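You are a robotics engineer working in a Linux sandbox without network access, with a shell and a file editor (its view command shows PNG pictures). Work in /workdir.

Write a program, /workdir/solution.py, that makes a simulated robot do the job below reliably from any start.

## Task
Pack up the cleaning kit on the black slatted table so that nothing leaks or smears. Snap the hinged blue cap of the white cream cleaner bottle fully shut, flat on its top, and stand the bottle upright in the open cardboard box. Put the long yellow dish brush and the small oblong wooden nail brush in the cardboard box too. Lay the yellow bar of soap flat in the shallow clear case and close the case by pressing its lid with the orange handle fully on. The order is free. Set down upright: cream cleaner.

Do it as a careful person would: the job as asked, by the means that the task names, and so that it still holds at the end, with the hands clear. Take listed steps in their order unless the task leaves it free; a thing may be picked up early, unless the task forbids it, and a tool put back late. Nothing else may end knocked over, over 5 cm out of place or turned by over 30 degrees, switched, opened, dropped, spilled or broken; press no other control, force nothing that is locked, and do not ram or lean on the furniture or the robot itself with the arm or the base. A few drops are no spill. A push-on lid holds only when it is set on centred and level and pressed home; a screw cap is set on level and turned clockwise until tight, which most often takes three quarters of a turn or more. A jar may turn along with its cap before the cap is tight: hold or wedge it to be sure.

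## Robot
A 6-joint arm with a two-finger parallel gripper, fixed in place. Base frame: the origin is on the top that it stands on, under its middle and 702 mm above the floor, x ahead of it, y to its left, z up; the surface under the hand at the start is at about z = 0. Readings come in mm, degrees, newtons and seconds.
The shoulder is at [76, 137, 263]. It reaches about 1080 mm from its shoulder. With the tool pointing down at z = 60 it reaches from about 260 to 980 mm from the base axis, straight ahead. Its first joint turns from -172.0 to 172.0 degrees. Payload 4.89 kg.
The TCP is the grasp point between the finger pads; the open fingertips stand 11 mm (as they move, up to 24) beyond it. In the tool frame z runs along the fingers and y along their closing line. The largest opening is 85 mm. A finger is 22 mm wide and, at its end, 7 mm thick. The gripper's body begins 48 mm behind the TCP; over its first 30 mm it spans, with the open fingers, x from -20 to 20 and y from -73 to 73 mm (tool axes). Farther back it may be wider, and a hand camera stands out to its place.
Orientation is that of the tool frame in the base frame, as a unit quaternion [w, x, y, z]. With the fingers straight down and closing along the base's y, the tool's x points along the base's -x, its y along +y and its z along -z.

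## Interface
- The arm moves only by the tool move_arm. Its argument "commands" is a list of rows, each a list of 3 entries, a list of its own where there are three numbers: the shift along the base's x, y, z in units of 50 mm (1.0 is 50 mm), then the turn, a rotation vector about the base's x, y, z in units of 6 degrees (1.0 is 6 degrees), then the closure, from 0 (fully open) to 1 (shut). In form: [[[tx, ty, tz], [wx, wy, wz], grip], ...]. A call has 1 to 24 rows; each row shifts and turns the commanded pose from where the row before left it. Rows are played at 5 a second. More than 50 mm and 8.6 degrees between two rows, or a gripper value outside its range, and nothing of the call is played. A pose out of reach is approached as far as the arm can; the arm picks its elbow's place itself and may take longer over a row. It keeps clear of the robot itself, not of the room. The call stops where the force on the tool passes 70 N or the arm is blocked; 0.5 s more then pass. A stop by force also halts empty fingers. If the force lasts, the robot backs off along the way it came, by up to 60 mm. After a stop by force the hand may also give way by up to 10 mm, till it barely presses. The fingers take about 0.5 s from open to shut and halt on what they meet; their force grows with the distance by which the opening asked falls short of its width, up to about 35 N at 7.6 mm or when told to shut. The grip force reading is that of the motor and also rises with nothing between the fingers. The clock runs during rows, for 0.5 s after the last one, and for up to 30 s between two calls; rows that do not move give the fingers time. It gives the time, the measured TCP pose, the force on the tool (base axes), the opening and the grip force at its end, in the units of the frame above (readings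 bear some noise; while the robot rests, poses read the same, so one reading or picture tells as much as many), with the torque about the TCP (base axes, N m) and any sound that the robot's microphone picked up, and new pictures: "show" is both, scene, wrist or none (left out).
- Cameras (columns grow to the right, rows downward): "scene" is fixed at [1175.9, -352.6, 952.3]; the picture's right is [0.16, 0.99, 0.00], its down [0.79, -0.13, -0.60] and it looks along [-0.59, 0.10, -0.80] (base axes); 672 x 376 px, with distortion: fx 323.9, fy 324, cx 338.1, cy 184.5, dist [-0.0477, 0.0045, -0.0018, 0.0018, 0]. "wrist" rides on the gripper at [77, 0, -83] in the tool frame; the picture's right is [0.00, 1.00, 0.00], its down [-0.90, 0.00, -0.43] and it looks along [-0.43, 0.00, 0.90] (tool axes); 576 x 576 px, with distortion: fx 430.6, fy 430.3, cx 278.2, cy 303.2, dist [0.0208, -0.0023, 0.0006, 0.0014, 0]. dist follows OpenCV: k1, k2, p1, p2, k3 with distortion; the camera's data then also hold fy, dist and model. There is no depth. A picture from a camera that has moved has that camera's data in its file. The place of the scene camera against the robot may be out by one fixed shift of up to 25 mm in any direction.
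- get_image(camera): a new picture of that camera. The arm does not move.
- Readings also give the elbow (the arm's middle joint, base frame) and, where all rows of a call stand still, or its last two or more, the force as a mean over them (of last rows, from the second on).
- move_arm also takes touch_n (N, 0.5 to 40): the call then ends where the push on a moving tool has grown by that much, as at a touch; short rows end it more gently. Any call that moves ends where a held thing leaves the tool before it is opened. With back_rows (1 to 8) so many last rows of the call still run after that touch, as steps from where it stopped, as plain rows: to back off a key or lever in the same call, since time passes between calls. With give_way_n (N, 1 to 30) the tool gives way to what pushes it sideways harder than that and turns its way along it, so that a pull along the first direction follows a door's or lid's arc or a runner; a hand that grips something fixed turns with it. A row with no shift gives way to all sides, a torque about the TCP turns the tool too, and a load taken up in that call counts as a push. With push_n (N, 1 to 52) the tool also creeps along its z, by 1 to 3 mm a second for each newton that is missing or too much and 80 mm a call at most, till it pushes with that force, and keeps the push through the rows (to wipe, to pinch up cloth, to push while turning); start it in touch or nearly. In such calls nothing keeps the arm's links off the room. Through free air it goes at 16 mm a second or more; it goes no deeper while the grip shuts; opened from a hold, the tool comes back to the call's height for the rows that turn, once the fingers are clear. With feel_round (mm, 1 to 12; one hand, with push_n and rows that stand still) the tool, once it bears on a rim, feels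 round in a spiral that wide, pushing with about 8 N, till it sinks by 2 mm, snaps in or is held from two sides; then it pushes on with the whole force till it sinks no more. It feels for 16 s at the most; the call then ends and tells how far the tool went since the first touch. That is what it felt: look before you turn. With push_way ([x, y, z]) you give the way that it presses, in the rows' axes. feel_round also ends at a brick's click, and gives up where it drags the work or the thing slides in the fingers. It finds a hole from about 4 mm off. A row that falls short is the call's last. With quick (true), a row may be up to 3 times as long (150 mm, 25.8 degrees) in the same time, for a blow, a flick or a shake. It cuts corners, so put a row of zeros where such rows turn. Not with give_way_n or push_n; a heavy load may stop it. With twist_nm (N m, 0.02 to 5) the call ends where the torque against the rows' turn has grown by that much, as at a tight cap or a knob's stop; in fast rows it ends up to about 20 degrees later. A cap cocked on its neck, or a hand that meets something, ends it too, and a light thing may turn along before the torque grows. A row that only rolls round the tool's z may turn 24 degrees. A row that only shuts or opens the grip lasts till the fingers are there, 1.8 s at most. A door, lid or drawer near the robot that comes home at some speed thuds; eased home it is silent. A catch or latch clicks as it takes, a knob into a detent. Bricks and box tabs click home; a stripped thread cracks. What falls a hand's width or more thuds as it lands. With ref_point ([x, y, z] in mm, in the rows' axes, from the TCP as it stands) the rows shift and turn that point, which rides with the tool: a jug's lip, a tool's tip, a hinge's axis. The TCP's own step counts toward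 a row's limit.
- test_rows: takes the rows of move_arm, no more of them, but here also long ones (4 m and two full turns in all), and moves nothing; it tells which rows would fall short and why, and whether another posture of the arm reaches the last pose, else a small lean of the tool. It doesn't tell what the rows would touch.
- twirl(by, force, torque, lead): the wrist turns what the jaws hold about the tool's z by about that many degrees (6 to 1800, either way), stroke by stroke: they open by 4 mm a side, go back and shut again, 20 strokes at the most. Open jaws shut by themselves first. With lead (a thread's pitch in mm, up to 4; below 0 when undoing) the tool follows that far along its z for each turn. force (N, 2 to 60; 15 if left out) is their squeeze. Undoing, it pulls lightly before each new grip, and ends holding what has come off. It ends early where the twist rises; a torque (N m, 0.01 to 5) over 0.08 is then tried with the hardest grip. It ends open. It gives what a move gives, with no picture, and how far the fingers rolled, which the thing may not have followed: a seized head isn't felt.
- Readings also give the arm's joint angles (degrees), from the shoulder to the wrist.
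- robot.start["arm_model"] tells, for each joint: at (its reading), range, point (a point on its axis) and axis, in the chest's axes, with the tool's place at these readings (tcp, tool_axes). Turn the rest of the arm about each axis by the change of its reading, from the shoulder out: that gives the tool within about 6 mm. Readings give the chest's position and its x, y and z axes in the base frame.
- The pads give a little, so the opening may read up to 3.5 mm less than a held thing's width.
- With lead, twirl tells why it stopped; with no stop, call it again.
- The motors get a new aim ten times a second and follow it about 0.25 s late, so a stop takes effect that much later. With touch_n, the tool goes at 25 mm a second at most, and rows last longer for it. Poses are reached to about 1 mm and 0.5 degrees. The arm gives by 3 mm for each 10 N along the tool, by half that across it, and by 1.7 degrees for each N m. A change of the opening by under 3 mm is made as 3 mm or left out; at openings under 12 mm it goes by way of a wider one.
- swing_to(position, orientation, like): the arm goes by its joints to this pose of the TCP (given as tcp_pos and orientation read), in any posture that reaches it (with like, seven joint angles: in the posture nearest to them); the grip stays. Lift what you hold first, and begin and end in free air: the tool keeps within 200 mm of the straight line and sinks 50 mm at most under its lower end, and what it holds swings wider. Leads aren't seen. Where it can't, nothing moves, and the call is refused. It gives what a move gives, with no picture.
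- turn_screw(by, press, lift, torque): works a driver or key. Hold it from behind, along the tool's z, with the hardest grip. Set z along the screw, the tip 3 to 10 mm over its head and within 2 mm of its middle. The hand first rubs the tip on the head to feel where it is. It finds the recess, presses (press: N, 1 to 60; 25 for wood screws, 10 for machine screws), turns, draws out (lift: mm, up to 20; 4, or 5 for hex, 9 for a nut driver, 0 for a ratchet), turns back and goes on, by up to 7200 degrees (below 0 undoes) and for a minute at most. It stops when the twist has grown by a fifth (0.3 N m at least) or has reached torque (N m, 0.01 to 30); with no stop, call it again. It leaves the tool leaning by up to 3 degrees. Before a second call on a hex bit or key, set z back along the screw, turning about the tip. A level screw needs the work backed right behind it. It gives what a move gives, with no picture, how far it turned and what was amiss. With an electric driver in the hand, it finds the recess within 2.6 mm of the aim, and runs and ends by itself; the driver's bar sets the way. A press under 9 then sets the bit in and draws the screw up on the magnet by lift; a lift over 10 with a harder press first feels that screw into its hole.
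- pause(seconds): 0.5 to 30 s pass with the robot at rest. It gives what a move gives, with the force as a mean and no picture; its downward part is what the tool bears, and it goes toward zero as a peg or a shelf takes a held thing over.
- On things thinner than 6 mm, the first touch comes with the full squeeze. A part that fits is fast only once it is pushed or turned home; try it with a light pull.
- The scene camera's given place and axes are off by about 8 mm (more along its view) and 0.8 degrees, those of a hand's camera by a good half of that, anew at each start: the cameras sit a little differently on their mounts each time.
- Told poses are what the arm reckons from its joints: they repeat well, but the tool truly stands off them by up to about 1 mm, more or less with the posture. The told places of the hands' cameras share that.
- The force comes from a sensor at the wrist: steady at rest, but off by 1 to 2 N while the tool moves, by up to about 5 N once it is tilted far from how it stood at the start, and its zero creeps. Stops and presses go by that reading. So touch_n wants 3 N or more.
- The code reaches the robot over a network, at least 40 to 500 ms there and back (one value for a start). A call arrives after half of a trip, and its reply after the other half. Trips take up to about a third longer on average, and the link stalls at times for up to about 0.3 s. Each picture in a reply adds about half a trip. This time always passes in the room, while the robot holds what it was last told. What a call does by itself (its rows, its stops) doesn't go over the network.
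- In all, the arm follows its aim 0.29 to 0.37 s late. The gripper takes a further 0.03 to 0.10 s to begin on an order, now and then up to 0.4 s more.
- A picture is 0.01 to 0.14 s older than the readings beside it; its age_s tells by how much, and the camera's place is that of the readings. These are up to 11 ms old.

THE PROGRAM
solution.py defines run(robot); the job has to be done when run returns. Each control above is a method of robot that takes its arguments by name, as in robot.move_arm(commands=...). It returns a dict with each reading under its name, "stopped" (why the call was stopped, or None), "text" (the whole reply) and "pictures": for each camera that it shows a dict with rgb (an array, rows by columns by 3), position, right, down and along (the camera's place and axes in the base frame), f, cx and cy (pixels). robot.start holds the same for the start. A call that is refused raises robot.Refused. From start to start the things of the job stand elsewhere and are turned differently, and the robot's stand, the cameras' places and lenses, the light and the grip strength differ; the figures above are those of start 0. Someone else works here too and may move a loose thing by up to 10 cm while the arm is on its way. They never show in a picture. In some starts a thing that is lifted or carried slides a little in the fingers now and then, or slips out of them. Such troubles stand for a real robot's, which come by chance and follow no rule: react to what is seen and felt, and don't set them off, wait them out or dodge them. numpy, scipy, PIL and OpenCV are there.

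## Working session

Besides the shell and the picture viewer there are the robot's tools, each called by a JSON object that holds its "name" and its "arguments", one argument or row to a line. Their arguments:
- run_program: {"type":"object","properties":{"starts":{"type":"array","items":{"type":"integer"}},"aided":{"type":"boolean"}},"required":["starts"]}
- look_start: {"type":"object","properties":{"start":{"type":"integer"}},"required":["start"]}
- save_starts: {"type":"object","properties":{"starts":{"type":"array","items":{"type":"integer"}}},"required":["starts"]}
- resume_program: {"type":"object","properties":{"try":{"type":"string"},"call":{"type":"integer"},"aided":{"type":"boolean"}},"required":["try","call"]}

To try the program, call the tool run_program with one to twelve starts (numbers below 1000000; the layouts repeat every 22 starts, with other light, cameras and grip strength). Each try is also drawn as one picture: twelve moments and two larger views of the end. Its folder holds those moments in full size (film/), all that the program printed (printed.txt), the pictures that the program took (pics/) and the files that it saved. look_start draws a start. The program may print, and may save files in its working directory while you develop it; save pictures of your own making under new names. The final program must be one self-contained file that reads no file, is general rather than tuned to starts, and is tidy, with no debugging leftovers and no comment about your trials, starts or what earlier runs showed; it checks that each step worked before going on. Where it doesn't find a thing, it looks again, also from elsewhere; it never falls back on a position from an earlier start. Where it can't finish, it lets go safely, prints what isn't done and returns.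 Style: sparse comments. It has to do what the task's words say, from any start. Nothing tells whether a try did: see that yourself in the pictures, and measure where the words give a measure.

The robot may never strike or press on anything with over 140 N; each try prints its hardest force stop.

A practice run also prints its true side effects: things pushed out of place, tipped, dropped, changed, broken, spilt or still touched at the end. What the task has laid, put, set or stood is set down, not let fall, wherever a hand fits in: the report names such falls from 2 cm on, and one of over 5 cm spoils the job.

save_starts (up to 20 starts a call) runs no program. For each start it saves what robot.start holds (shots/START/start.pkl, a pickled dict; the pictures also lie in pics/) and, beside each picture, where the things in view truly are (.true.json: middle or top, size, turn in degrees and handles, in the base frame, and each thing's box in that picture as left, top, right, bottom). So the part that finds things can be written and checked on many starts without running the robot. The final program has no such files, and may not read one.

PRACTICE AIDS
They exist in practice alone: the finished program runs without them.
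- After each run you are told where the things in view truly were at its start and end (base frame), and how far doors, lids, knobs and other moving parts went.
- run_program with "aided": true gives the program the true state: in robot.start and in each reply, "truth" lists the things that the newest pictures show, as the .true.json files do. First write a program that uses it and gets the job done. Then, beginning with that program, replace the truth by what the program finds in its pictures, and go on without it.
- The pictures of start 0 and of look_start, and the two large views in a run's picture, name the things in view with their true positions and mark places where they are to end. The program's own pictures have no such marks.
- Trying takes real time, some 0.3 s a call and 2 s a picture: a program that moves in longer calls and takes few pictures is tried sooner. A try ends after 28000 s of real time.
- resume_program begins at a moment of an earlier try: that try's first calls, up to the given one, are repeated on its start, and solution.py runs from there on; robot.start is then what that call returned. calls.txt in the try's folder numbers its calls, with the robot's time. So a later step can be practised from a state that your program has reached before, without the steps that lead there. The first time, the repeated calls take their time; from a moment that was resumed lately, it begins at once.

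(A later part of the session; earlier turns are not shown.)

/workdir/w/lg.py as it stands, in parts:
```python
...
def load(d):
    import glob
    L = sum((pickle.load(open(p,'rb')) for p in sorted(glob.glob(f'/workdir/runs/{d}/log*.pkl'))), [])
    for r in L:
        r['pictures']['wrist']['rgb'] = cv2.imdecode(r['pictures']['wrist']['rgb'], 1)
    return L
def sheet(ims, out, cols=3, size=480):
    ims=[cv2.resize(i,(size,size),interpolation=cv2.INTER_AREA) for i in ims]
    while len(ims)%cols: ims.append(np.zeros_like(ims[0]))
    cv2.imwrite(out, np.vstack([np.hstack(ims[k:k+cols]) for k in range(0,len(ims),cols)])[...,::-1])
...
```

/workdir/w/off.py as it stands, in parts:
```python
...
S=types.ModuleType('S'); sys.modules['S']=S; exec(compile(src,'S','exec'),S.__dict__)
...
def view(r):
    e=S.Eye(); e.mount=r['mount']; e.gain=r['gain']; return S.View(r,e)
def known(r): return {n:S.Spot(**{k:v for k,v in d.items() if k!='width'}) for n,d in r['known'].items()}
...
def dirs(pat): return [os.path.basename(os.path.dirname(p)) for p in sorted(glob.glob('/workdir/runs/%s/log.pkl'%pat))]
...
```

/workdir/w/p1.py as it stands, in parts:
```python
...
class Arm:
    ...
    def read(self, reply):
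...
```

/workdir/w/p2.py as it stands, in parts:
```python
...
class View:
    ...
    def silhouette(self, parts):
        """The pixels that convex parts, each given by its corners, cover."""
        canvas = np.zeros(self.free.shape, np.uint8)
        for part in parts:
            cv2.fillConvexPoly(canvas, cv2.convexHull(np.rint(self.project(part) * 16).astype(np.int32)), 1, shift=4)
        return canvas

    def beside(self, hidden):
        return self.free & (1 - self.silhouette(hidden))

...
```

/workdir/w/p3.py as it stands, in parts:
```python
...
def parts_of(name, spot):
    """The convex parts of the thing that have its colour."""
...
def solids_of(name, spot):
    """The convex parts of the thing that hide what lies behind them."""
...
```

```bash
cd /workdir/w && cat p4.py
```

```text
# ---------------------------------------------------------------- planning

def ball_grid(xs, ys, zs, radius):
    return np.array([[*p, radius] for p in itertools.product(xs, ys, zs)], float)


@dataclass
class Handling:
    target: str
    width: float        # where it is gripped
    opening: float
    grips: list         # offset along it, height of the pads, and what speaks against that grip
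    carried: float      # least height on the way
    rise: float         # height over its place at which it arrives
    sag: float          # allowance for its sliding in the fingers
    balls: np.ndarray


HANDLING = {
    "dish brush": Handling("box", 24, 50, [(10, 26, 0), (-15, 21.5, 3), (35, 29, 3), (-40, 21.5, 7), (-65, 21.5, 12)], 100, 194, 45,
                           np.vstack([ball_grid(range(-114, 80, 16), (0,), (13,), 13), [[99, 0, 24, 26]]])),
    "nail brush": Handling("box", 36, 62, [(0, 21.5, 0), (-12, 21.5, 5), (12, 21.5, 5), (-24, 21.5, 10), (24, 21.5, 10)], 100, 184, 35,
                           ball_grid((-31, -10, 10, 31), (0,), (18,), 19)),
    "bottle": Handling("box", 40, 75, [(0, 203, 0)], 70, 160, 10, ball_grid((0,), (-18, 0, 18), (20, 55, 90, 125), 23)),
    "soap": Handling("case", 56, 85, [(0, 21.5, 0), (-15, 21.5, 8), (15, 21.5, 8)], 50, 46, 0, ball_grid((-29, 0, 29), (-14, 14), (15,), 15)),
    "lid": Handling("case", 10, 26, [(0, 14, 0), (-24, 14, 4), (24, 14, 4)], 75, 45, 15,
                    ball_grid(range(-125, 126, 25), range(-75, 76, 25), (-13,), 14)),
}
HOVER, RELEASE, LOWEST_GRIP = 95.0, 12.0, 27.5


def within(target, size, points):
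    return bool((np.abs(target.local(points)[..., :2]) < np.divide(size, 2)).all())


def floor_under(point, known):
    for name, size, floor in (("box", BOX_INSIDE, BOX_FLOOR), ("case", CASE_SIZE, CASE_FLOOR)):
        if name in known and within(known[name], size, point):
            return floor
    return 0.0


def in_place(name, known):
    handling = HANDLING[name]
    if name not in known or handling.target not in known:
        return False
    spot, target = known[name], known[handling.target]
    points = spot.placed(handling.balls[:, :3])
    if name == "soap":
        return within(target, np.subtract(CASE_SIZE, 40), points) and spot.tilt < 8
    if name == "bottle":
        return within(target, BOX_INSIDE, points) and spot.tilt < 5 and spot.z < BOX_FLOOR + 8
    return within(target, BOX_INSIDE, points) and points[:, 2].max() < BOX_TOP - 30


def middle_of(name, spot):
    return spot.placed([0, 0, 110 * (name == "bottle")])


def levelled(name, spot, known):
    """The spot set square on the floor, if it nearly is."""
    floor = floor_under(spot.point, known)
    if name == "lid":
        return lid_under(spot, known.get(name, spot).yaw)
    if spot.tilt > 7 or spot.z > floor + 9:
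        return spot
    x, y, _ = spot.placed([0, 0, CAP_TOP if name == "bottle" else 20])
    return Spot(x, y, spot.yaw, floor, score=spot.score)


def squared(name, spot):
    """The spot with the thing's back up: rolling a brush or turning the soap over hardly changes its outline."""
    if name not in LOOSE:
        return spot
    middle = np.array([0.0, 0.0, 24.0 if name == "dish brush" else 16.0])
    axes = turned(spot.yaw, spot.pitch, wrap(spot.roll, 180) if name == "soap" else 0.0)
    return Spot.of(spot.placed(middle) - axes @ middle, axes)


def walls(spot, inside, outside, top):
    (a, b), (c, d) = inside, outside
    return [block(spot.placed([s * x, s * y, 0]), spot.yaw, size, -50, top) for s in (-1, 1)
            for x, y, size in (((a + c) / 4, 0, ((c - a) / 2, d)), (0, (b + d) / 4, (c, (d - b) / 2)))]


def blocks_of(name, spot):
    if name == "box":
        return walls(spot, BOX_INSIDE, BOX_OUTSIDE, BOX_TOP)
    if name == "case":
        return walls(spot, (228, 120), CASE_SIZE, CASE_TOP)
    if name == "lid" or spot.tilt > 8:
        points = np.vstack(solids_of(name, spot))
        centre, size, yaw = cv2.minAreaRect(points[:, :2].astype(np.float32))
        return [block(centre, yaw, size, -50, points[:, 2].max())]
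    pieces = {"soap": [(0, 87, 57, 30)], "nail brush": [(0, 95, 36, 34)],
              "dish brush": [(-85, 80, 26, 22), (15, 120, 22, 38), (99, 52, 52, 39)],
              "bottle": [(0, 46, 80, 170), (0, 46, 56, 217)] + [(-32, 60, 44, 252)] * int(spot.swing > 20)}[name]
    return [block(spot.placed([x, 0, 0]), spot.yaw, size, -50, spot.z + top) for x, *size, top in pieces]


class Hold:
    """How the tool stands in the frame of the thing that it holds."""

    def __init__(self, name, spot, pose):
        self.name, self.handling, self.swing = name, HANDLING[name], spot.swing
        self.axes = spot.axes.T @ tool_axes(pose)
        self.point = spot.local(pose[:3])

    def poses(self, points, frames):
        return poses_from(points + frames @ self.point, frames @ self.axes)

    def pose(self, spot):
        return self.poses(spot.point, spot.axes[None])[0]

    def spot(self, pose):
        axes = tool_axes(pose) @ self.axes.T
        return Spot.of(pose[:3] - axes @ self.point, axes, self.swing)

    def balls(self):
        balls = np.vstack([self.handling.balls, self.handling.balls - [0, 0, self.handling.sag, 0]])
        return np.column_stack([(balls[:, :3] - self.point) @ self.axes, balls[:, 3]])


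def room_above(poses, balls, blocks, heights):
    return np.min([clearances(shifted(poses, h * UP), balls, blocks, 20.0) for h in heights], (0, 2))


def grasps(name, spot, floor):
    """Tool poses that take the thing, each with what speaks against it."""
    handling, rolls = HANDLING[name], (0, -15, 15, -30, 30) if name.endswith("brush") else (0, -12, 12) if name == "soap" else (0,)
    for (along, height, cost), lean, flip, roll in itertools.product(handling.grips, (0, -10, 10, -20, 20, -30), (0, 180), rolls):
        across = -BAR * math.cos(math.radians(spot.swing)) if name == "lid" else 0.0
        middle = spot.placed([along, across, height + 10 * abs(heading(lean)[1]) * (name != "bottle")])
        axes = spot.axes @ turned(flip, lean, roll) @ DOWN
        pose = poses_from([middle - 6 * axes[:, 2]], axes[None])[0]
        lowest = floor + LOWEST_GRIP + abs(heading(roll)[1]) * handling.width / 2
        yield at_height(pose, max(pose[2], lowest)), cost + 0.12 * abs(lean) + (10 + 0.3 * abs(roll)) * (roll != 0)


def in_box(box, along, across, yaw):
    """A spot on the box's floor; `along` and `across` count toward the robot."""
    x, y, _ = box.placed([*(np.sign(box.local(SHOULDER)[:2]) * [along, across]), 0])
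    return Spot(x, y, box.yaw + yaw, BOX_FLOOR)


def choices(*ranges):
    return np.array(list(itertools.product(*ranges)), float)


def places(name, known, blocks):
    """Where the thing may end: points, frames and their worth."""
    handling = HANDLING[name]
    target = known[handling.target]
    if name == "lid":
        z, options = PIVOT_ON_CASE, choices((0,), (0,), (0, 180), (0,))
    elif name == "soap":
        z, options = CASE_FLOOR, choices(range(-60, 61, 15), (0,), range(0, 360, 30), (0,))
    elif name == "bottle":
        z, options = BOX_FLOOR, choices(range(-108, 109, 12), range(-54, 55, 6), range(0, 360, 30), (0,))
    else:
        along, turn = (range(-12, 13, 12), 6) if name == "dish brush" else (range(-100, 101, 20), 22.5)
        turns = [t + d * turn for t in (0, 180) for d in range(-2, 3)]
        z, options = BOX_FLOOR, choices(along, range(-54, 55, 9), turns, (0, -12, 12, -24, 24))
    points = target.placed(np.column_stack([options[:, :2], z + 0.2 * np.abs(options[:, 3])]))
    frames = Rotation.from_euler("ZX", options[:, 2:] + [target.yaw, 0], degrees=True).as_matrix()
    if name == "lid":
        return points, frames, np.zeros(len(points))
    balls = points[:, None] + handling.balls[:, :3] @ frames.transpose(0, 2, 1), handling.balls[:, 3]
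    room = gaps(*balls, blocks, 20.0).min(1)
    worth = np.minimum(room, 18 if name == "bottle" else 13) - 0.2 * np.abs(options[:, 3])
    if name == "soap":
        worth -= 0.03 * np.abs(options[:, 0]) + 0.02 * np.abs(wrap(options[:, 2], 180))
    if name.endswith("brush") and not in_place("bottle", known):
        worth += gaps(*balls, blocks_of("bottle", in_box(target, 92, 48, 90)), 14.0).min(1)
    if name == "nail brush" and not in_place("dish brush", known):
        lane = [block(in_box(target, 0, -45, 0).point, target.yaw, (260, 46), -50, 50),
                block(in_box(target, 0, -10, 0).point, target.yaw, (40, 60), -50, 50)]
        worth += gaps(*balls, lane, 14.0).min(1)
    order = [k for k in np.argsort(-worth) if room[k] > 3][:2500]
    return points[order], frames[order], worth[order]


def best_place(hold, options, blocks, start):
    """The tool's best pose for setting the held thing down, and its worth."""
    points, frames, worth = options
    if not len(points):
        return None, -np.inf
    poses = hold.poses(points, frames)
    room = posture(shifted(poses, hold.handling.rise * UP))["slack"] + 3
    near = room > 3
    if near.any():
        hand = hand_balls(hold.handling.width + RELEASE)
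        room[near] = np.minimum(room[near], room_above(poses[near], hand, blocks, (0, 45, 90)))
    worth = np.where(room > 3, worth + 1.5 * np.minimum(room, 15) - 0.006 * np.abs(poses[:, 3] - start[3]), -np.inf)
    return poses[worth.argmax()] if np.isfinite(worth.max()) else None, worth.max()


def plan_grasp(name, spot, known, blocks, shunned):
    """The grasp with the most room both where the thing lies and where it goes, and the opening for it."""
    handling, options = HANDLING[name], places(name, known, blocks)
    hands = {opening: np.vstack([hand_balls(opening), hand_balls((opening + handling.width) / 2)])
             for opening in (handling.opening, handling.width + 14)}
    ranked = [(cost + 8 * (opening < handling.opening) + 15 * sum(np.linalg.norm(pose[:3] - p) < 11 for p in shunned), pose, opening)
              for pose, cost in grasps(name, spot, floor_under(spot.point, known)) for opening in hands]
    best, best_worth, most = None, -np.inf, options[2].max(initial=-np.inf) + 22
    for cost, pose, opening in sorted(ranked, key=lambda r: r[0]):
        if 22 - cost + most <= best_worth:
            break
        room = room_above(pose, hands[opening], blocks, (0, 30, 60, HOVER))[0]
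        worth = 1.5 * min(room, 15) - cost
        if room > 1 and worth + most > best_worth and clearances(pose, hand_balls(handling.width), blocks).min() > -3:
            worth += best_place(Hold(name, spot, pose), options, blocks, pose)[1]
            if worth > best_worth:
                best, best_worth = (pose, opening), worth
    if best is None:
        raise Setback(f"there is no room to move the {name}")
    return best


def plan_raising(spot, known, blocks):
    """The tool's poses that take the fallen bottle by its cap and tip it up over the edge of its base."""
    axis = spot.axes[:, 2]
    across = heading(bearing(axis) + 90)
    base = spot.placed(ring(22, 39, 0, 2.5))
    edge = spot.point + np.cross(axis, across) * ((base - spot.point) @ np.cross(axis, across)).min()
    shares = np.linspace(0, 1, 10)
    turns = Rotation.from_rotvec(-spot.tilt * shares[:, None] * across, degrees=True)
    pads = edge + turns.apply(spot.placed([0, 0, 200]) - edge)
    floor, best = floor_under(pads[0], known), (-np.inf, None)
    for lean, follow, flip in itertools.product(range(0, 61, 15), (1.0, 0.66, 0.33, 0.0), (0, 180)):
        leans = lean - follow * spot.tilt * shares
        axes = np.array([turned(bearing(axis), pitch) @ turned(flip) @ DOWN for pitch in leans])
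        way = poses_from(pads - 6 * axes[:, :, 2], axes)
        way[:, 2] = np.maximum(way[:, 2], floor + LOWEST_GRIP)
        hand, ground = hand_balls(HANDLING["bottle"].opening), block(pads[0], 0, (900, 900), -50, floor - 8)
        room = min(room_above(way[0], hand, blocks + [ground], (0, 30, 60, HOVER))[0], clearances(way, hand, blocks).min())
        worth = min(room, 12) + 20 * follow - 0.15 * np.abs(leans).max()
        if room > 1 and np.abs(leans).max() < 61 and np.abs(np.diff(way[:, 3])).max() < 90 and worth > best[0]:
            best = worth, way
    if best[1] is None:
        raise Setback("there is no room to stand the bottle up")
    return best[1], Spot.of(edge + turns[-1].apply(spot.point - edge), turns[-1].as_matrix() @ spot.axes)
```

```bash
cd /workdir/w && cat p5.py
```

```text
# ---------------------------------------------------------------- the job

# bearing and distance of the place looked at, the camera's distance from it, the tool's yaw and pitch
SURVEY = [(-62, 440, 590, -150, 22), (-47, 790, 600, -90, 18), (-25, 920, 620, -30, 5), (-3, 880, 640, 0, 5),
          (0, 520, 600, 60, 22), (-18, 500, 520, 110, 15), (-16, 470, 470, 40, 25), (-16, 470, 470, -50, 0),
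          (-25, 520, 470, -140, 25)]
WIDER_SURVEY = [(-85, 450, 560, -120, 15), (-65, 720, 560, -65, 15), (-40, 1020, 640, -40, -5), (-15, 1080, 640, -15, -10),
                (15, 850, 600, 15, 10), (30, 480, 560, 30, 22), (-5, 330, 560, 80, 25), (-33, 650, 620, 20, 22)]
TABLE_MIDDLE, TABLE_REACH = (600.0, -220.0), 640.0
# height of what is looked at, and the camera's distance from it
CLOSE_LOOK = {"box": (100, 400), "bottle": (207, 240), "lid": (14, 330), "soap": (15, 390),
              "dish brush": (20, 390), "nail brush": (25, 390), "case": (34, 330)}


def view_pose(point, distance, yaw, pitch):
    axes, tilt = tool_axes([0, 0, 0, yaw, pitch, 0]), math.radians(CAMERA_TILT)
    return make_pose(point - axes @ (CAMERA_AT + distance * np.array([-math.sin(tilt), 0, math.cos(tilt)])), yaw, pitch)


def directions(points, origin):
    return (points - origin) / np.linalg.norm(points - origin, axis=-1, keepdims=True)


class Worker:
    """Keeps track of the things, looks for them, and takes and puts them."""

    def __init__(self, robot):
        self.arm, self.eye = Arm(robot), Eye()
        self.known, self.home = {}, {}
        self.hold = None
        self.unsettled = set()      # things that were taken and not yet set down in their places
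        self.shunned = []           # where a thing lay, and a grasp that failed there
        self.doubts = []            # where the camera was when it missed a thing

    def blocks(self, *without):
        without += (self.hold.name,) if self.hold else ()
        return STAND + [b for name, spot in self.known.items() if name not in without for b in blocks_of(name, spot)]

    def hidden(self, *without):
        return [part for name, spot in self.known.items() if name not in without for part in solids_of(name, spot)]

    def balls(self):
        hand = hand_balls(self.arm.opening)
        return np.vstack([hand, self.hold.balls()]) if self.hold else hand

    def picture(self):
        if self.hold:
            self.known[self.hold.name] = self.hold.spot(self.arm.pose)
        return self.eye.take(self.arm.reply)

    def glance(self):
        self.arm.rest(show="wrist")
        return self.picture()

    def way_to(self, pose, lowest=200.0):
        if self.hold:
            lowest = self.hold.handling.carried + self.hold.point[2]
        way, room = route(self.arm.pose, pose, self.balls(), self.blocks(), lowest)
        if room < 0:
            raise Setback("there is no free way")
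        return way

    def travel(self, *way):
        """Goes through the poses and takes a picture at the last."""
        self.arm.move(*way, speed=32.0 if self.hold else 47.0, rest=1, show="wrist")
        return self.picture()

    def go(self, pose, lowest=200.0):
        return self.travel(*self.way_to(pose, lowest))

    # ---- looking

    def look(self, point, distance, yaw=None, pitch=25.0, lowest=200.0, unlike=()):
        """A picture of the point, from as near the wanted side and slope as the arm can get, and unlike other views."""
        if self.arm.opening < 80:
            self.arm.set_opening(85)
        yaw = self.arm.pose[3] if yaw is None else yaw
        back = -heading(bearing(np.subtract(point, SHOULDER)))
        options = choices((0, 40, 80, 160), (0, 50, 120), range(-180, 180, 30), sorted({pitch, 25, 15, 5, -5, -15, -25}))
        poses = np.array([view_pose(point + back * b, distance + d, yaw + t, p) for b, d, t, p in options])
        room = clearances(poses, self.balls(), self.blocks()).min(1)
        cost = 0.5 * options[:, 0] + 0.15 * options[:, 1] + np.abs(options[:, 3] - pitch) + 0.5 * np.maximum(60 - room, 0)
        cost += 0.07 * np.abs(options[:, 2]) + 0.03 * np.abs(poses[:, 3] - self.arm.pose[3])
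        sights = directions(poses[:, :3] + tool_axes(poses) @ CAMERA_AT, point)
        for view in unlike:
            cost += 300 * np.maximum(0.5 - np.linalg.norm(sights - directions(view.at, point), axis=1), 0)
        if "box" in self.known and lowest < 300:
            line = point + sights[:, None] * np.arange(30, 200, 10)[:, None]
            cost += 70 * (gaps(line, np.zeros(line.shape[1]), walls(self.known["box"], BOX_INSIDE, (315, 195), BOX_TOP)).min(1) < 4)
        cost[(room < 15) | (posture(poses)["slack"] < 6)] = np.inf
        if not np.isfinite(cost.min()):
            raise Setback("that place cannot be looked at")
        return self.go(poses[cost.argmin()], lowest)

    def survey(self, stations):
        return [self.look(radius * heading(angle), distance, yaw, pitch, lowest=330) for angle, radius, distance, yaw, pitch in stations]

    def search(self, name, views, centre, reach):
        """The thing, if it stands or lies as usual."""
        floor = floor_under([*centre[:2], 0], self.known) if reach < TABLE_REACH else 0.0
        if name == "box":
            return find_box(views, centre, reach, self.hidden(name))
        if name == "bottle":
            return find_bottle(views, centre, reach, floor)
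        if name == "lid":
            return find_lid(views, centre, reach)
        if name == "case":
            return find_case(views, centre, reach, self.hidden(name), self.known.get(name))
        return find_loose(name, views, centre, reach, self.hidden(name, "lid"), floor)

    def search_anyhow(self, name, views, centre, reach):
        spot = find_fallen(name, views, centre, reach, self.hidden(name, "lid")) if name in HANDLING else None
        return levelled(name, spot, self.known) if spot else self.search(name, views, centre, reach)

    def take_stock(self):
        views = self.survey(SURVEY)
        self.eye.balance()
        self.eye.calibrate()
        for more in ((), WIDER_SURVEY):
            if len(self.known) < len(CLOSE_LOOK):
                views += self.survey(more)
                for name in CLOSE_LOOK:
                    spot = self.known.get(name) or self.search(name, views, TABLE_MIDDLE, TABLE_REACH)
                    if spot:
                        self.known[name] = spot
        self.home = dict(self.known)

    def look_closely(self, name):
        height, distance = CLOSE_LOOK[name]
        for _ in range(3):
            point = self.known[name].point * [1, 1, 0] + height * UP
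            spot = self.search(name, [self.look(point, distance)], point, 290)
            if spot is None:
                break
            self.known[name] = spot
            if apart(spot.point, point) < 30:
                return True
        return False

    def look_round(self, name):
        for distance in (440, 600, 440):
            point = middle_of(name, self.known[name]) * [1, 1, 0] + 30 * UP
            views = []
            for _ in range(3):
                views.append(self.look(point, distance + 70 * (name == "bottle"), lowest=270, unlike=views))
            spot = self.search_anyhow(name, views, point, 0.65 * distance)
            if spot:
                self.known[name] = spot
                if distance < 500 and apart(middle_of(name, spot), point) < 90:
                    return True
            elif distance > 500:
                break
        return False

    def find(self, name):
        """Where the thing is now: by a close look, else by looks from all round, else by a survey of the table."""
        if name in self.known:
            usual = name not in self.unsettled and self.known[name].tilt < 5
            if usual and self.look_closely(name) or self.look_round(name):
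                return self.known[name]
        for stations in (SURVEY, WIDER_SURVEY):
            spot = self.search_anyhow(name, self.survey(stations), TABLE_MIDDLE, TABLE_REACH)
            if spot:
                self.known[name] = spot
                if self.look_round(name):
                    return self.known[name]
        raise Setback(f"the {name} was not found")

    def still_there(self, name, view, within):
        """The thing as the view shows it, if that is about where it was."""
        spot = self.known[name]
        now = fit_shape(name, [view], [spot], self.hidden(name, "lid"), x=3, y=3, yaw=3)
        slack = 1.6 if name in self.unsettled else 1.0
        near = apart(now.point, spot.point) < within * slack and (name == "bottle" or abs(wrap(now.yaw - spot.yaw)) < 12 * slack)
        return now if near and now.score > 0.4 / slack else None

    def doubt(self, name, view):
        """A setback, unless the thing was missed from here before and has since been found in the same place."""
        if not any(np.linalg.norm(view.at - at) < 10 for at in self.doubts):
            self.doubts.append(view.at)
            raise Setback(f"the {name} is not where it was")

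    def confirm(self, name, view, within=8.0):
        if not self.still_there(name, view, within):
            self.doubt(name, view)

    # ---- taking and putting

    def obstacles(self, name):
        return self.blocks(name, *("case", "soap") * (name == "lid"))

    def grasp(self, name, pose, opening):
        arm = self.arm
        arm.set_opening(opening)
        self.confirm(name, self.go(shifted(pose, HOVER * UP)))
        blocked = arm.feel(shifted(pose, 14 * UP), force=4.0, speed=5.0)
        if not blocked:
            arm.settle(shifted(pose, 14 * UP))
            self.confirm(name, self.glance(), 10.0)
            if arm.feel(shifted(pose, -8 * UP * (name == "lid"))):
                blocked = arm.point[2] > pose[2] + 8
                arm.move(shifted(arm.pose, 1.3 * UP), rest=1)
        if not blocked:
            arm.set_opening(0)
            self.unsettled.add(name)
        if blocked or not self.gripping(name):
            self.shunned.append((self.known[name].point, pose[:3]))
            raise Setback(f"the fingers met something at the {name}" if blocked else f"the grip is {arm.opening:.0f} mm wide")
        arm.loaded = True

    def gripping(self, name):
        return 0.55 * HANDLING[name].width < self.arm.opening < HANDLING[name].width + 3

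    def pick(self, name):
        spot = squared(name, self.known[name])
        if name == "bottle" and spot.tilt > 25:
            way, upright = plan_raising(spot, self.known, self.obstacles(name))
            self.grasp(name, way[0], HANDLING[name].opening)
            self.hold = Hold(name, upright, way[-1])
            self.arm.move(*way[1:], speed=10.0)
        else:
            shunned = [point for place, point in self.shunned if apart(place, self.known[name].point) < 20]
            self.grasp(name, *plan_grasp(name, spot, self.known, self.obstacles(name), shunned))
            self.hold = Hold(name, spot, self.arm.pose)
        self.arm.lift(40)

    def target_moved(self, view):
        """Whether the box, the case or the soap in the case is seen to have been moved."""
        if self.hold.name == "lid":
            return agreement("soap", [view], self.known["soap"], parts_of("lid", self.known["lid"])) < 0.3
        if self.hold.name == "soap":
            return not rim_shows(view, self.known["case"], self.hidden())
        box, hidden = self.known["box"], self.hidden("box")
        now, covered = fit_shape("box", [view], [box], hidden, x=20, y=20), coverage(["box"], [view], hidden)
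        return apart(now.point, box.point) > 9 and covered(now) - covered(box) > 5000

    def held_lid(self, view):
        lid = find_held_lid(view, self.known["lid"], Spot.of(self.arm.point, self.arm.axes))
        if lid.score > 0.6 and max(-lid.roll, abs(lid.pitch)) > 12:
            raise Setback("the lid has tipped in the fingers")
        return lid

    def bring(self):
        """Carries what is held to above its place and returns the tool's pose there."""
        name, handling = self.hold.name, self.hold.handling
        blocks = self.obstacles(name)
        pose, _ = best_place(self.hold, places(name, self.known, blocks), blocks, self.arm.pose)
        if pose is None:
            raise Setback(f"there is no room for the {name}")
        way = self.way_to(shifted(pose, handling.rise * UP))
        if name == "lid":
            # a tipped lid hangs low enough to sweep the case along
            for stage in sampled([self.arm.pose] + way, 60.0)[1:]:
                view = self.travel(stage)
                self.held_lid(view)
        else:
            view = self.travel(*way)
        if self.target_moved(view):
            self.doubt(handling.target, view)
        return pose

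    def lower(self, pose):
        """Lowers what is held until it bears; returns how far above the pose that was."""
        force = 6.0 if self.hold.name == "bottle" else 3.0
        if not self.arm.feel(shifted(pose, 16 * UP), force=5.0, speed=5.0) and not self.arm.feel(shifted(pose, -18 * UP), force=force):
            raise Setback(f"nothing bears the {self.hold.name}")
        return self.arm.point[2] - pose[2]

    def let_go(self, rise):
        name, arm = self.hold.name, self.arm
        spot = self.hold.spot(arm.pose)
        self.known[name] = spot if name == "lid" else Spot(spot.x, spot.y, spot.yaw, floor_under(spot.point, self.known))
        self.hold = None
        arm.release(RELEASE + 2)
        arm.lift(30, speed=8.0)
        arm.lift(rise - 30, speed=25.0, rest=1, show="wrist")
        return self.picture()

    def put_back(self):
        name, home = self.hold.name, self.home[self.hold.name]
        pose, above = self.hold.pose(home), 50 * UP
        if name == "lid":
            # it may hang on edge: it goes high and is laid down at a slant, so as to end handle up
            above = home.axes @ [0, 45, 135]
            self.arm.lift(max(pose[2] + above[2] - self.arm.point[2], 1))
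        self.go(drawn_in(shifted(pose, above)))
        self.lower(pose)
        self.let_go(HOVER)

    def put_down(self):
        self.lower(at_height(self.arm.pose, self.hold.point[2]))
        self.let_go(HOVER)

    def recover(self):
        """Sets down what is held, notes what has fallen, and takes the hand clear."""
        arm = self.arm
        for way_out in (self.put_back, self.put_back, self.put_down):
            with contextlib.suppress(Setback):
                arm.rest(3)
                if self.hold and self.gripping(self.hold.name):
                    way_out()
        if self.hold:
            spot = self.hold.spot(arm.pose)
            self.known[self.hold.name] = Spot(spot.x, spot.y, spot.yaw)
            self.hold = None
        with contextlib.suppress(Setback):
            arm.release(RELEASE)
            arm.lift(max(300 - arm.point[2], 10), speed=25.0)


class Job(Worker):
    def __init__(self, robot):
        super().__init__(robot)
        self.done = set()
        self.cap_height = None
        self.idle_push = 0.0

    def pack(self, name):
        self.find(HANDLING[name].target)
        spot = self.find(name)
        if name not in self.unsettled and not floor_under(spot.point, self.known):
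            self.home[name] = spot
        if in_place(name, self.known):
            if name not in self.unsettled:
                return
            # what fell into its place gets one try at being set down properly
            self.unsettled.discard(name)
        self.pick(name)
        high = self.lower(self.bring())
        if high > (45 if name.endswith("brush") else 14):
            raise Setback(f"the {name} came to bear {high:.0f} mm too high")
        view = self.let_go(160.0 if name.endswith("brush") else HOVER)
        self.unsettled.discard(name)
        self.known[name] = self.still_there(name, view, 20.0) or self.find(name)
        if not in_place(name, self.known):
            raise Setback(f"the {name} is not in its place")

    def plan_shutting(self, spot):
        """The closed fingers' way behind the flip lid and over it to above the cap's front."""
        hinge, ahead = spot.placed([-HINGE, 0, CAP_TOP]), heading(spot.yaw)

        def behind(swing):
            c, s, _ = heading(swing)
            return hinge + ahead * (34 * c - FLIP_THICKNESS * s - 7) + UP * (34 * s + FLIP_THICKNESS * c + 24)

        if spot.swing > 0:
            first = min(max(spot.swing, 50), 110)
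            points = [behind(first) - ahead * (15 + max(spot.swing - 110, 0) * 0.7)]
            points += [behind(swing) for swing in np.linspace(first, 12, 9)] + [hinge + 24 * ahead + 42 * UP]
        else:
            points = [spot.placed([0, 0, CAP_TOP + height]) for height in (52, 42)]
        points.insert(0, points[0] + 60 * UP)
        ways = [np.array([[*point, *make_pose(points[0], spot.yaw + turn, lean)[3:]] for point in points])
                for lean in (0, -10, 10, -20, 20) for turn in (-90, 90)]
        ways = [w for w in ways if clearances(w, hand_balls(0), self.blocks("bottle")).min() > 5 and posture(w)["slack"].min() > 5]
        if not ways:
            raise Setback("the cap is out of reach")
        return min(ways, key=lambda w: 30 * abs(w[0, 4]) + abs(w[0, 3] - self.arm.pose[3]))

    def shut_cap(self):
        arm, spot = self.arm, self.find("bottle")
        if spot.tilt > 5 or "bottle" in self.done and not in_place("bottle", self.known):
            self.done.discard("bottle")
            self.pack("bottle")
            spot = self.find("bottle")
        way = self.plan_shutting(spot)
        arm.set_opening(0)
        self.confirm("bottle", self.go(way[0]), 6.0)
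        if arm.feel(way[1], speed=4.0):
            raise Setback("the fingers met something beside the cap")
        self.confirm("bottle", self.glance(), 6.0)
        arm.sounds = ""
        arm.move(*way[2:], speed=5.0, rest=1)
        self.known["bottle"] = replace(spot, swing=0.0)
        if not arm.feel(shifted(way[-1], -16 * UP), speed=1.0):
            raise Setback("the cap was not under the fingers")

        def height():
            return arm.point[2] - spot.z - CAP_TOP - fingertip(0) * abs(arm.axes[2, 2]) - 11 * abs(arm.axes[2, 0])

        if self.cap_height is None or height() > self.cap_height + 1:
            arm.press()
        shut, level = arm.snapped() or height() < FLIP_THICKNESS + 1.5, height()
        arm.lift(60)
        if not shut or self.find("bottle").swing > 0:
            raise Setback("the cap did not snap shut")
        self.cap_height = level

    def seat_lid(self, pose, aim):
        """Sets the lid down with its middle on the aim and presses it; tells whether it holds."""
        arm = self.arm
        arm.sounds = ""
        for _ in range(3):
            pose = shifted(pose, (aim - self.hold.spot(pose).point) * [1, 1, 0])
            above = at_height(pose, min(arm.point[2], pose[2] + 20))
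            if not arm.feel(at_height(pose, arm.point[2]), above, force=5.0, speed=5.0):
                arm.settle(above)
                if not arm.feel(shifted(pose, -14 * UP), speed=1.0):
                    raise Setback("nothing bears the lid")
            seen = self.held_lid(self.glance())
            if arm.snapped() or seen.score < 0.6 or apart(seen.point, aim) < 1.5:
                break
            self.hold = Hold("lid", replace(self.known["lid"], x=seen.x, y=seen.y, yaw=seen.yaw), arm.pose)
            arm.lift(8, speed=4.0)
        if arm.point[2] > pose[2] + 12:
            raise Setback("the lid does not come down on the case")
        arm.press()
        if arm.snapped():
            return True
        seated = arm.pose
        arm.lift(8, speed=2.0)
        laden = arm.push() < self.idle_push - 2.5
        return laden and arm.feel(shifted(seated, -6 * UP), speed=1.0)

    def fold_handle(self, lid):
        """Rolls the lid's raised handle down under the closed fingers."""
        arm = self.arm
        bar = lid.placed([turned(0, 0, -swing) @ [0, -BAR, 0] for swing in np.linspace(lid.swing, 0, 8)])
        poses = np.array([make_pose(bar[0] + 52 * UP, lid.yaw + turn) for turn in (-90, 90)])
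        pose = poses[clearances(poses, hand_balls(0), self.obstacles("lid")).min(1).argmax()]
        arm.set_opening(0)
        self.confirm("lid", self.go(pose))
        if not arm.feel(shifted(pose, -34 * UP), speed=1.5):
            raise Setback("the handle was not under the fingers")
        arm.move(*[shifted(arm.pose, point - bar[0]) for point in bar[1:]], speed=4.0)
        arm.lift(60)

    def measure_case(self):
        """Makes sure that the soap lies in the case, and takes the case's place from two opposite views."""
        self.eye.calibrate()
        case = self.find("case")
        self.find("soap")
        if not in_place("soap", self.known):
            self.done.discard("soap")
            raise Setback("the soap does not lie in the case")
        other = self.look(case.placed([0, 0, CASE_TOP]), CLOSE_LOOK["case"][1], self.arm.pose[3] + 180)
        again = self.search("case", [other], case.point, 290) or case
        self.known["case"] = Spot((case.x + again.x) / 2, (case.y + again.y) / 2, case.yaw + wrap(again.yaw - case.yaw, 180) / 2)

    def close_case(self):
        if "lid" not in self.unsettled or self.find("lid").z < PIVOT_ON_TABLE + 6:
            self.measure_case()
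        lid = self.find("lid")
        if lid.swing > 14:
            self.fold_handle(lid)
            lid = self.find("lid")
        if lid.swing > 30:
            raise Setback("the lid's handle stands up")
        if "lid" not in self.unsettled:
            self.home["lid"] = lid
        self.idle_push = self.arm.push()
        self.pick("lid")
        pose, case = self.bring(), self.known["case"]
        if not any(self.seat_lid(pose, case.placed([x, y, 0])) for x, y in ((0, 0), (0, 3), (0, -3), (3, 0), (-3, 0))):
            raise Setback("the lid did not snap on")
        self.let_go(HOVER)

    def work(self):
        steps = [("cap", None, "shutting the cap", self.shut_cap),
                 ("nail brush", None, "packing the nail brush", lambda: self.pack("nail brush")),
                 ("dish brush", None, "packing the dish brush", lambda: self.pack("dish brush")),
                 ("bottle", "cap", "standing the bottle in the box", lambda: self.pack("bottle")),
                 ("soap", None, "laying the soap in the case", lambda: self.pack("soap")),
                 ("lid", "soap", "closing the case", self.close_case),
                 ("check", "bottle", "making sure of the packed bottle and its cap", self.shut_cap)]
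        for _ in range(4):
            for name, first, words, step in steps:
                for _ in range(3):
                    if name not in self.done and (first is None or first in self.done):
                        try:
                            step()
                            self.done.add(name)
                        except Setback as setback:
                            print(f"Setback in {words}: {setback}")
                            self.recover()
        return [words for name, _, words, _ in steps if name not in self.done]


def run(robot):
    job = Job(robot)
    for _ in range(3):
        try:
            job.take_stock()
            break
        except Setback as setback:
            print(f"Setback in looking over the table: {setback}")
            job.recover()
    left = job.work()
    job.recover()
    print("Not done: " + "; ".join(left) if left else "The cleaning kit is packed.")
```

```bash
cd /workdir/w && cat dev.py mk.sh sm.sh ed.py off.py lg.py t13.py; ls /workdir /workdir/w; ls /workdir/runs 2>/dev/null | tail -15
```

```text
# ================= development hooks
import pickle, time as _time, os as _os, zlib as _zlib
np.set_printoptions(precision=1, suppress=True, linewidth=200)
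_T, _LOG, _OUT = {}, [], open('dev.txt', 'w')
_N = {'soap': 'bar of soap', 'bottle': 'cream cleaner', 'box': 'dispatch carton', 'case': 'clear case', 'lid': 'clear case lid'}
def _p(*a): print(*a, file=_OUT, flush=True)
def _s(s): return 'None' if s is None else '(%.1f %.1f %.1f y%.1f p%.0f r%.0f sw%.0f s%.2f)' % (s.x, s.y, s.z, s.yaw, s.pitch, s.roll, s.swing, s.score)
def _t(n):
    t = _T.get(_N.get(n, n))
    if not t: return ''
    return 'T%s y%s t%s' % (t['centre'], t.get('yaw'), t.get('tilt')) + (' piv%s h%s' % (_T['case handle']['pivot'], _T['case handle']['now']) if n == 'lid' and 'case handle' in _T else '') + (' cap%s' % _T['cream cleaner flip lid']['now'] if n == 'bottle' and 'cream cleaner flip lid' in _T else '')
def _e(n, s):
    t = _T.get(_N.get(n, n))
    if not t or s is None: return ''
    return 'err%s' % (s.placed([0, 0, {'soap': 15, 'nail brush': 17, 'dish brush': 20, 'bottle': 103, 'box': 65, 'case': 17, 'lid': -7}[n]]) - t['centre'])
_calls = [0]
_read = Arm.read
def _r(self, reply):
    _read(self, reply); _calls[0] += 1
    for t in reply.get('truth') or []:
        if 'centre' in t:
            o = _T.get(t['name'])
            if o and ('brush' not in t['name'] or t['name'] in ('nail brush', 'dish brush')) and 'handle' not in t['name'] and 'flip' not in t['name'] and np.linalg.norm(np.subtract(o['centre'], t['centre'])) > 3 and not (_J and _J[0].hold and _N.get(_J[0].hold.name, _J[0].hold.name) == t['name']):
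                _p('      moved', t['name'], o['centre'], '->', t['centre'], o.get('yaw'), t.get('yaw'), 't', t.get('tilt'), 'tcp', self.point)
            _T[t['name']] = t
    heard = [l for l in reply['text'].split('\n') if l.startswith('heard')]
    if heard or (reply['stopped'] and 'changed' not in reply['stopped']): _p('      #%d' % (_calls[0] - 1), heard, (reply['stopped'] or '')[:60], self.point, 'open', self.opening)
Arm.read = _r
_J = []
def _wrap(cls, name, fmt):
    f = getattr(cls, name)
    def g(self, *a, **k):
        if cls is not Arm and not _J: _J.append(self)
        try: r = f(self, *a, **k)
        except Setback as e:
            _p('  !! #%d' % (_calls[0] - 1), name, [x for x in a if isinstance(x, str)], e); raise
        m = fmt(self, r, *a)
        if m: _p('#%d t%.0f' % (_calls[0] - 1, (self if cls is Arm else self.arm).reply['time_s']), name, m)
        return r
    setattr(cls, name, g)
_wrap(Worker, 'take_stock', lambda s, r: str(s.eye.mount) + ' ' + ' '.join('%s %.2f' % (n, v.score) for n, v in s.known.items()))
_wrap(Worker, 'search', lambda s, r, n, v, *a: len(v) < 2 and '%s %s %s %s' % (n, _s(r), _e(n, r), _t(n) if r is None else ''))
_wrap(Worker, 'search_anyhow', lambda s, r, n, v, *a: '%s %s %s %s' % (n, _s(r), _e(n, r), _t(n)))
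_fs = fit_shape; _last = [None]
def fit_shape(*a, **k): _last[0] = _fs(*a, **k); return _last[0]
_wrap(Worker, 'still_there', lambda s, r, n, *a: '%s %s d=%s dyaw %.1f s%.2f %s' % (n, bool(r), s.known[n].local(_last[0].point)[:2], wrap(_last[0].yaw - s.known[n].yaw), _last[0].score, _e(n, s.known[n])))
_wrap(Worker, 'grasp', lambda s, r, n, p, o: '%s open %.1f pose %s local %s' % (n, s.arm.opening, s.arm.pose, s.known[n].local(s.arm.point)))
_wrap(Worker, 'pick', lambda s, r, n: '')
_wrap(Worker, 'bring', lambda s, r: '%s held %s %s' % (r, _e(s.hold.name, s.known[s.hold.name]), _t(s.hold.name)))
_wrap(Worker, 'target_moved', lambda s, r, v: ('MOVED' if r else 'no') + (' %.2f' % agreement('soap', [v], s.known['soap'], parts_of('lid', s.known['lid'])) if s.hold.name == 'lid' else ''))
_wrap(Worker, 'lower', lambda s, r, *a: '%.1f' % r)
_wrap(Worker, 'put_back', lambda s, r, *a: 'ok')
_wrap(Job, 'pack', lambda s, r, n: '%s DONE %s' % (n, _t(n)))
_wrap(Job, 'shut_cap', lambda s, r: 'DONE height %.1f %s' % (s.cap_height, _t('bottle')))
_wrap(Job, 'seat_lid', lambda s, r, p, aim: '%s aim %s %s case %s' % (r, aim[:2], _t('lid'), _t('case')))
_wrap(Job, 'fold_handle', lambda s, r, *a: _t('lid'))
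_wrap(Job, 'close_case', lambda s, r: 'DONE %s' % _t('lid'))
_wrap(Arm, 'press', lambda s, r, *a: 'snapped %s z %.1f' % (s.snapped(), s.point[2]))
_fh = find_held_lid
def find_held_lid(v, spot, tool):
    r = _fh(v, spot, tool); (tool.z < 80 or r.roll < -8 or r.score < 0.85) and _p('   held lid', _s(r), 'off', (r.point - spot.point)[:2], 'tcp z %.1f' % tool.z, _t('lid')); return r
_pic = Worker.picture
def _picture(self):
    v = _pic(self); r = dict(self.arm.reply); c = dict(r['pictures']['wrist']); c['rgb'] = cv2.imencode('.png', c['rgb'])[1]
    r['pictures'] = {'wrist': c}; r.pop('wrist', None)
    r.update(call=_calls[0] - 1, T=dict(_T), known={n: dict(vars(s)) for n, s in self.known.items()}, held=self.hold and self.hold.name, mount=self.eye.mount.copy(), gain=self.eye.gain.copy())
    _LOG.append(r); return v
Worker.picture = _picture
_run = run
def run(robot):
    t = _time.process_time()
    try: _run(robot)
    finally:
        [pickle.dump(_LOG[k:k + 60], open('log%s.pkl' % (k // 60 or ''), 'wb')) for k in range(0, len(_LOG), 60)]; _p('cpu %.0f pictures %d' % (_time.process_time() - t, len(_LOG)))
#!/bin/bash
cd /workdir/w; cat p1.py p2.py p3.py p4.py p5.py $1 > ../solution.py; python -m pyflakes ../solution.py 2>/dev/null | head; python -c "import ast;ast.parse(open('/workdir/solution.py').read())"; wc -l ../solution.py
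#!/bin/bash
# summary of noteworthy lines of the runs matching $1
for d in /workdir/runs/$1*; do echo "== $(basename $d)"; grep -E "!!|moved [a-z]|heard: thud|MOVED|False|None|anyhow|fold|put_back|left the tool" $d/dev.txt | grep -v "target_moved no" | grep -vE "!! #[0-9]+ (pick|pack|close_case) " | cut -c1-${2:-170} | head -${3:-14}; done
def sub(f, a, b):
    s=open(f).read(); assert s.count(a)==1,(f,a,s.count(a)); open(f,'w').write(s.replace(a,b))
def between(f, a, b, new):
    s=open(f).read(); i=s.index(a); j=s.index(b,i+1) if b else len(s); open(f,'w').write(s[:i]+new+s[j:])
import importlib.util, sys, glob, os, numpy as np, cv2, lg
src=''.join(open('/workdir/w/p%d.py'%k).read() for k in range(1,6))
import types
S=types.ModuleType('S'); sys.modules['S']=S; exec(compile(src,'S','exec'),S.__dict__)
N={'soap':'bar of soap','bottle':'cream cleaner','box':'dispatch carton','case':'clear case','lid':'clear case lid'}
def view(r):
    e=S.Eye(); e.mount=r['mount']; e.gain=r['gain']; return S.View(r,e)
def known(r): return {n:S.Spot(**{k:v for k,v in d.items() if k!='width'}) for n,d in r['known'].items()}
def truth(r,n): return r['T'].get(N.get(n,n))
def dirs(pat): return [os.path.basename(os.path.dirname(p)) for p in sorted(glob.glob('/workdir/runs/%s/log.pkl'%pat))]
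np.set_printoptions(precision=1,suppress=True,linewidth=200)
import pickle, cv2, numpy as np, sys
def load(d):
    import glob
    L = sum((pickle.load(open(p,'rb')) for p in sorted(glob.glob(f'/workdir/runs/{d}/log*.pkl'))), [])
    for r in L:
        r['pictures']['wrist']['rgb'] = cv2.imdecode(r['pictures']['wrist']['rgb'], 1)
    return L
def sheet(ims, out, cols=3, size=480):
    ims=[cv2.resize(i,(size,size),interpolation=cv2.INTER_AREA) for i in ims]
    while len(ims)%cols: ims.append(np.zeros_like(ims[0]))
    cv2.imwrite(out, np.vstack([np.hstack(ims[k:k+cols]) for k in range(0,len(ims),cols)])[...,::-1])
if __name__=='__main__':
    L=load(sys.argv[1]); a,b=int(sys.argv[2]),int(sys.argv[3]); ims=[]
    for r in L:
        if a<=r['call']<=b:
            im=r['pictures']['wrist']['rgb'].copy(); cv2.putText(im,'#%d'%r['call'],(5,25),0,0.8,(0,255,0),2); ims.append(im)
    sheet(ims,'/workdir/w/sheet.png',int(sys.argv[4]) if len(sys.argv)>4 else 3, int(sys.argv[5]) if len(sys.argv)>5 else 480)
from off import *
ims=[]
for d,c in (('023_start24',90),('023_start26',65),('023_start30',80),('023_start31',65)):
    for r in lg.load(d):
        if r['call']==c:
            v=view(r); K=known(r); im=v.rgb.copy(); box=K['box']
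            hid=[p for n,s in K.items() if n not in ('box',) for p in S.solids_of(n,s)]
            now=S.fit_shape('box',[v],[box],hid,x=20,y=20); cov=S.coverage(['box'],[v],hid)
            print(d,box.local(now.point),cov(now),cov(box),r['tcp_pos'])
            m=np.dstack([v.mask('brown')*200,v.mask('brown')*140,(1-v.beside(hid))*255]).astype(np.uint8)
            for s,col in ((box,(0,255,0)),(now,(255,0,0))):
                cs,_=cv2.findContours(v.silhouette(S.parts_of('box',s)),0,1); cv2.drawContours(im,cs,-1,col,2); cv2.drawContours(m,cs,-1,col,2)
            ims+= [im,m]
lg.sheet(ims[0::2]+ims[1::2],'sheet.png',4,340)
/workdir:
pics
runs
shots
solution.py
start0
w

/workdir/w:
a.png
a.txt
b.png
b.txt
c.png
cam.py
collect.py
data.py
dev.py
drop.py
ed.py
lg.py
lib0.py
m0.png
m12.png
mk.sh
mont.py
mounts.pkl
mw0.png
o0.txt
o1.txt
off.py
old
p1.py
p2.py
p3.py
p4.bak
p4.py
p4r.py
p5.py
sheet.png
sm.sh
t1.py
t10.py
t11.py
t12.py
t13.py
t2.py
t3.py
t4.py
t5.py
t6.py
t7.py
t8.py
t9.py
t_cal.py
t_case.py
t_case0.py
t_col.py
t_fit.py
t_mc.py
t_p11.py
t_plan.py
t_shape.py
t_shape2.py
t_v2.py
t_v3.py
t_v4.py
t_vis.py
tab.py
tilt.py
021_start12
021_start15
022_start16
022_start20
022_start21
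023_start23
023_start24
023_start25
023_start26
023_start27
023_start28
023_start29
023_start30
023_start31
023_start35
```

```bash
cd /workdir/w && cat > t14.py <<'E'
from off import *
import re,pickle
D=[]
for d in dirs('02*')+dirs('01[5-9]*'):
    txt=open(f'/workdir/runs/{d}/dev.txt').read()
    calls=[int(m) for m in re.findall(r'#(\d+) t\d+ target_moved',txt)]
    if not calls: continue
    for r in lg.load(d):
        if r['call'] in calls and r['held'] in ('dish brush','nail brush','bottle'):
            r['run']=d; D.append(r)
print(len(D))
pickle.dump(D,open('boxviews.pkl','wb'))
import collections; print(collections.Counter(r['held'] for r in D))
ims=[]
rng=np.random.default_rng(0)
for k in rng.choice(len(D),12,replace=False):
    r=D[k]; v=view(r); K=known(r); im=v.rgb.copy()
    hid=[p for n,s in K.items() if n not in ('box',) for p in S.solids_of(n,s)]
    cs,_=cv2.findContours(v.silhouette(S.parts_of('box',K['box'])),0,1); cv2.drawContours(im,cs,-1,(0,255,0),2)
    cs,_=cv2.findContours(v.beside(hid),1,1); cv2.drawContours(im,cs,-1,(0,0,255),2)
    ims.append(im)
lg.sheet(ims,'sheet.png',4,340)
E
time python t14.py
```

```text
53
Counter({'dish brush': 21, 'bottle': 17, 'nail brush': 15})
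real	0m11.047s
user	0m10.324s
sys	0m0.548s
```

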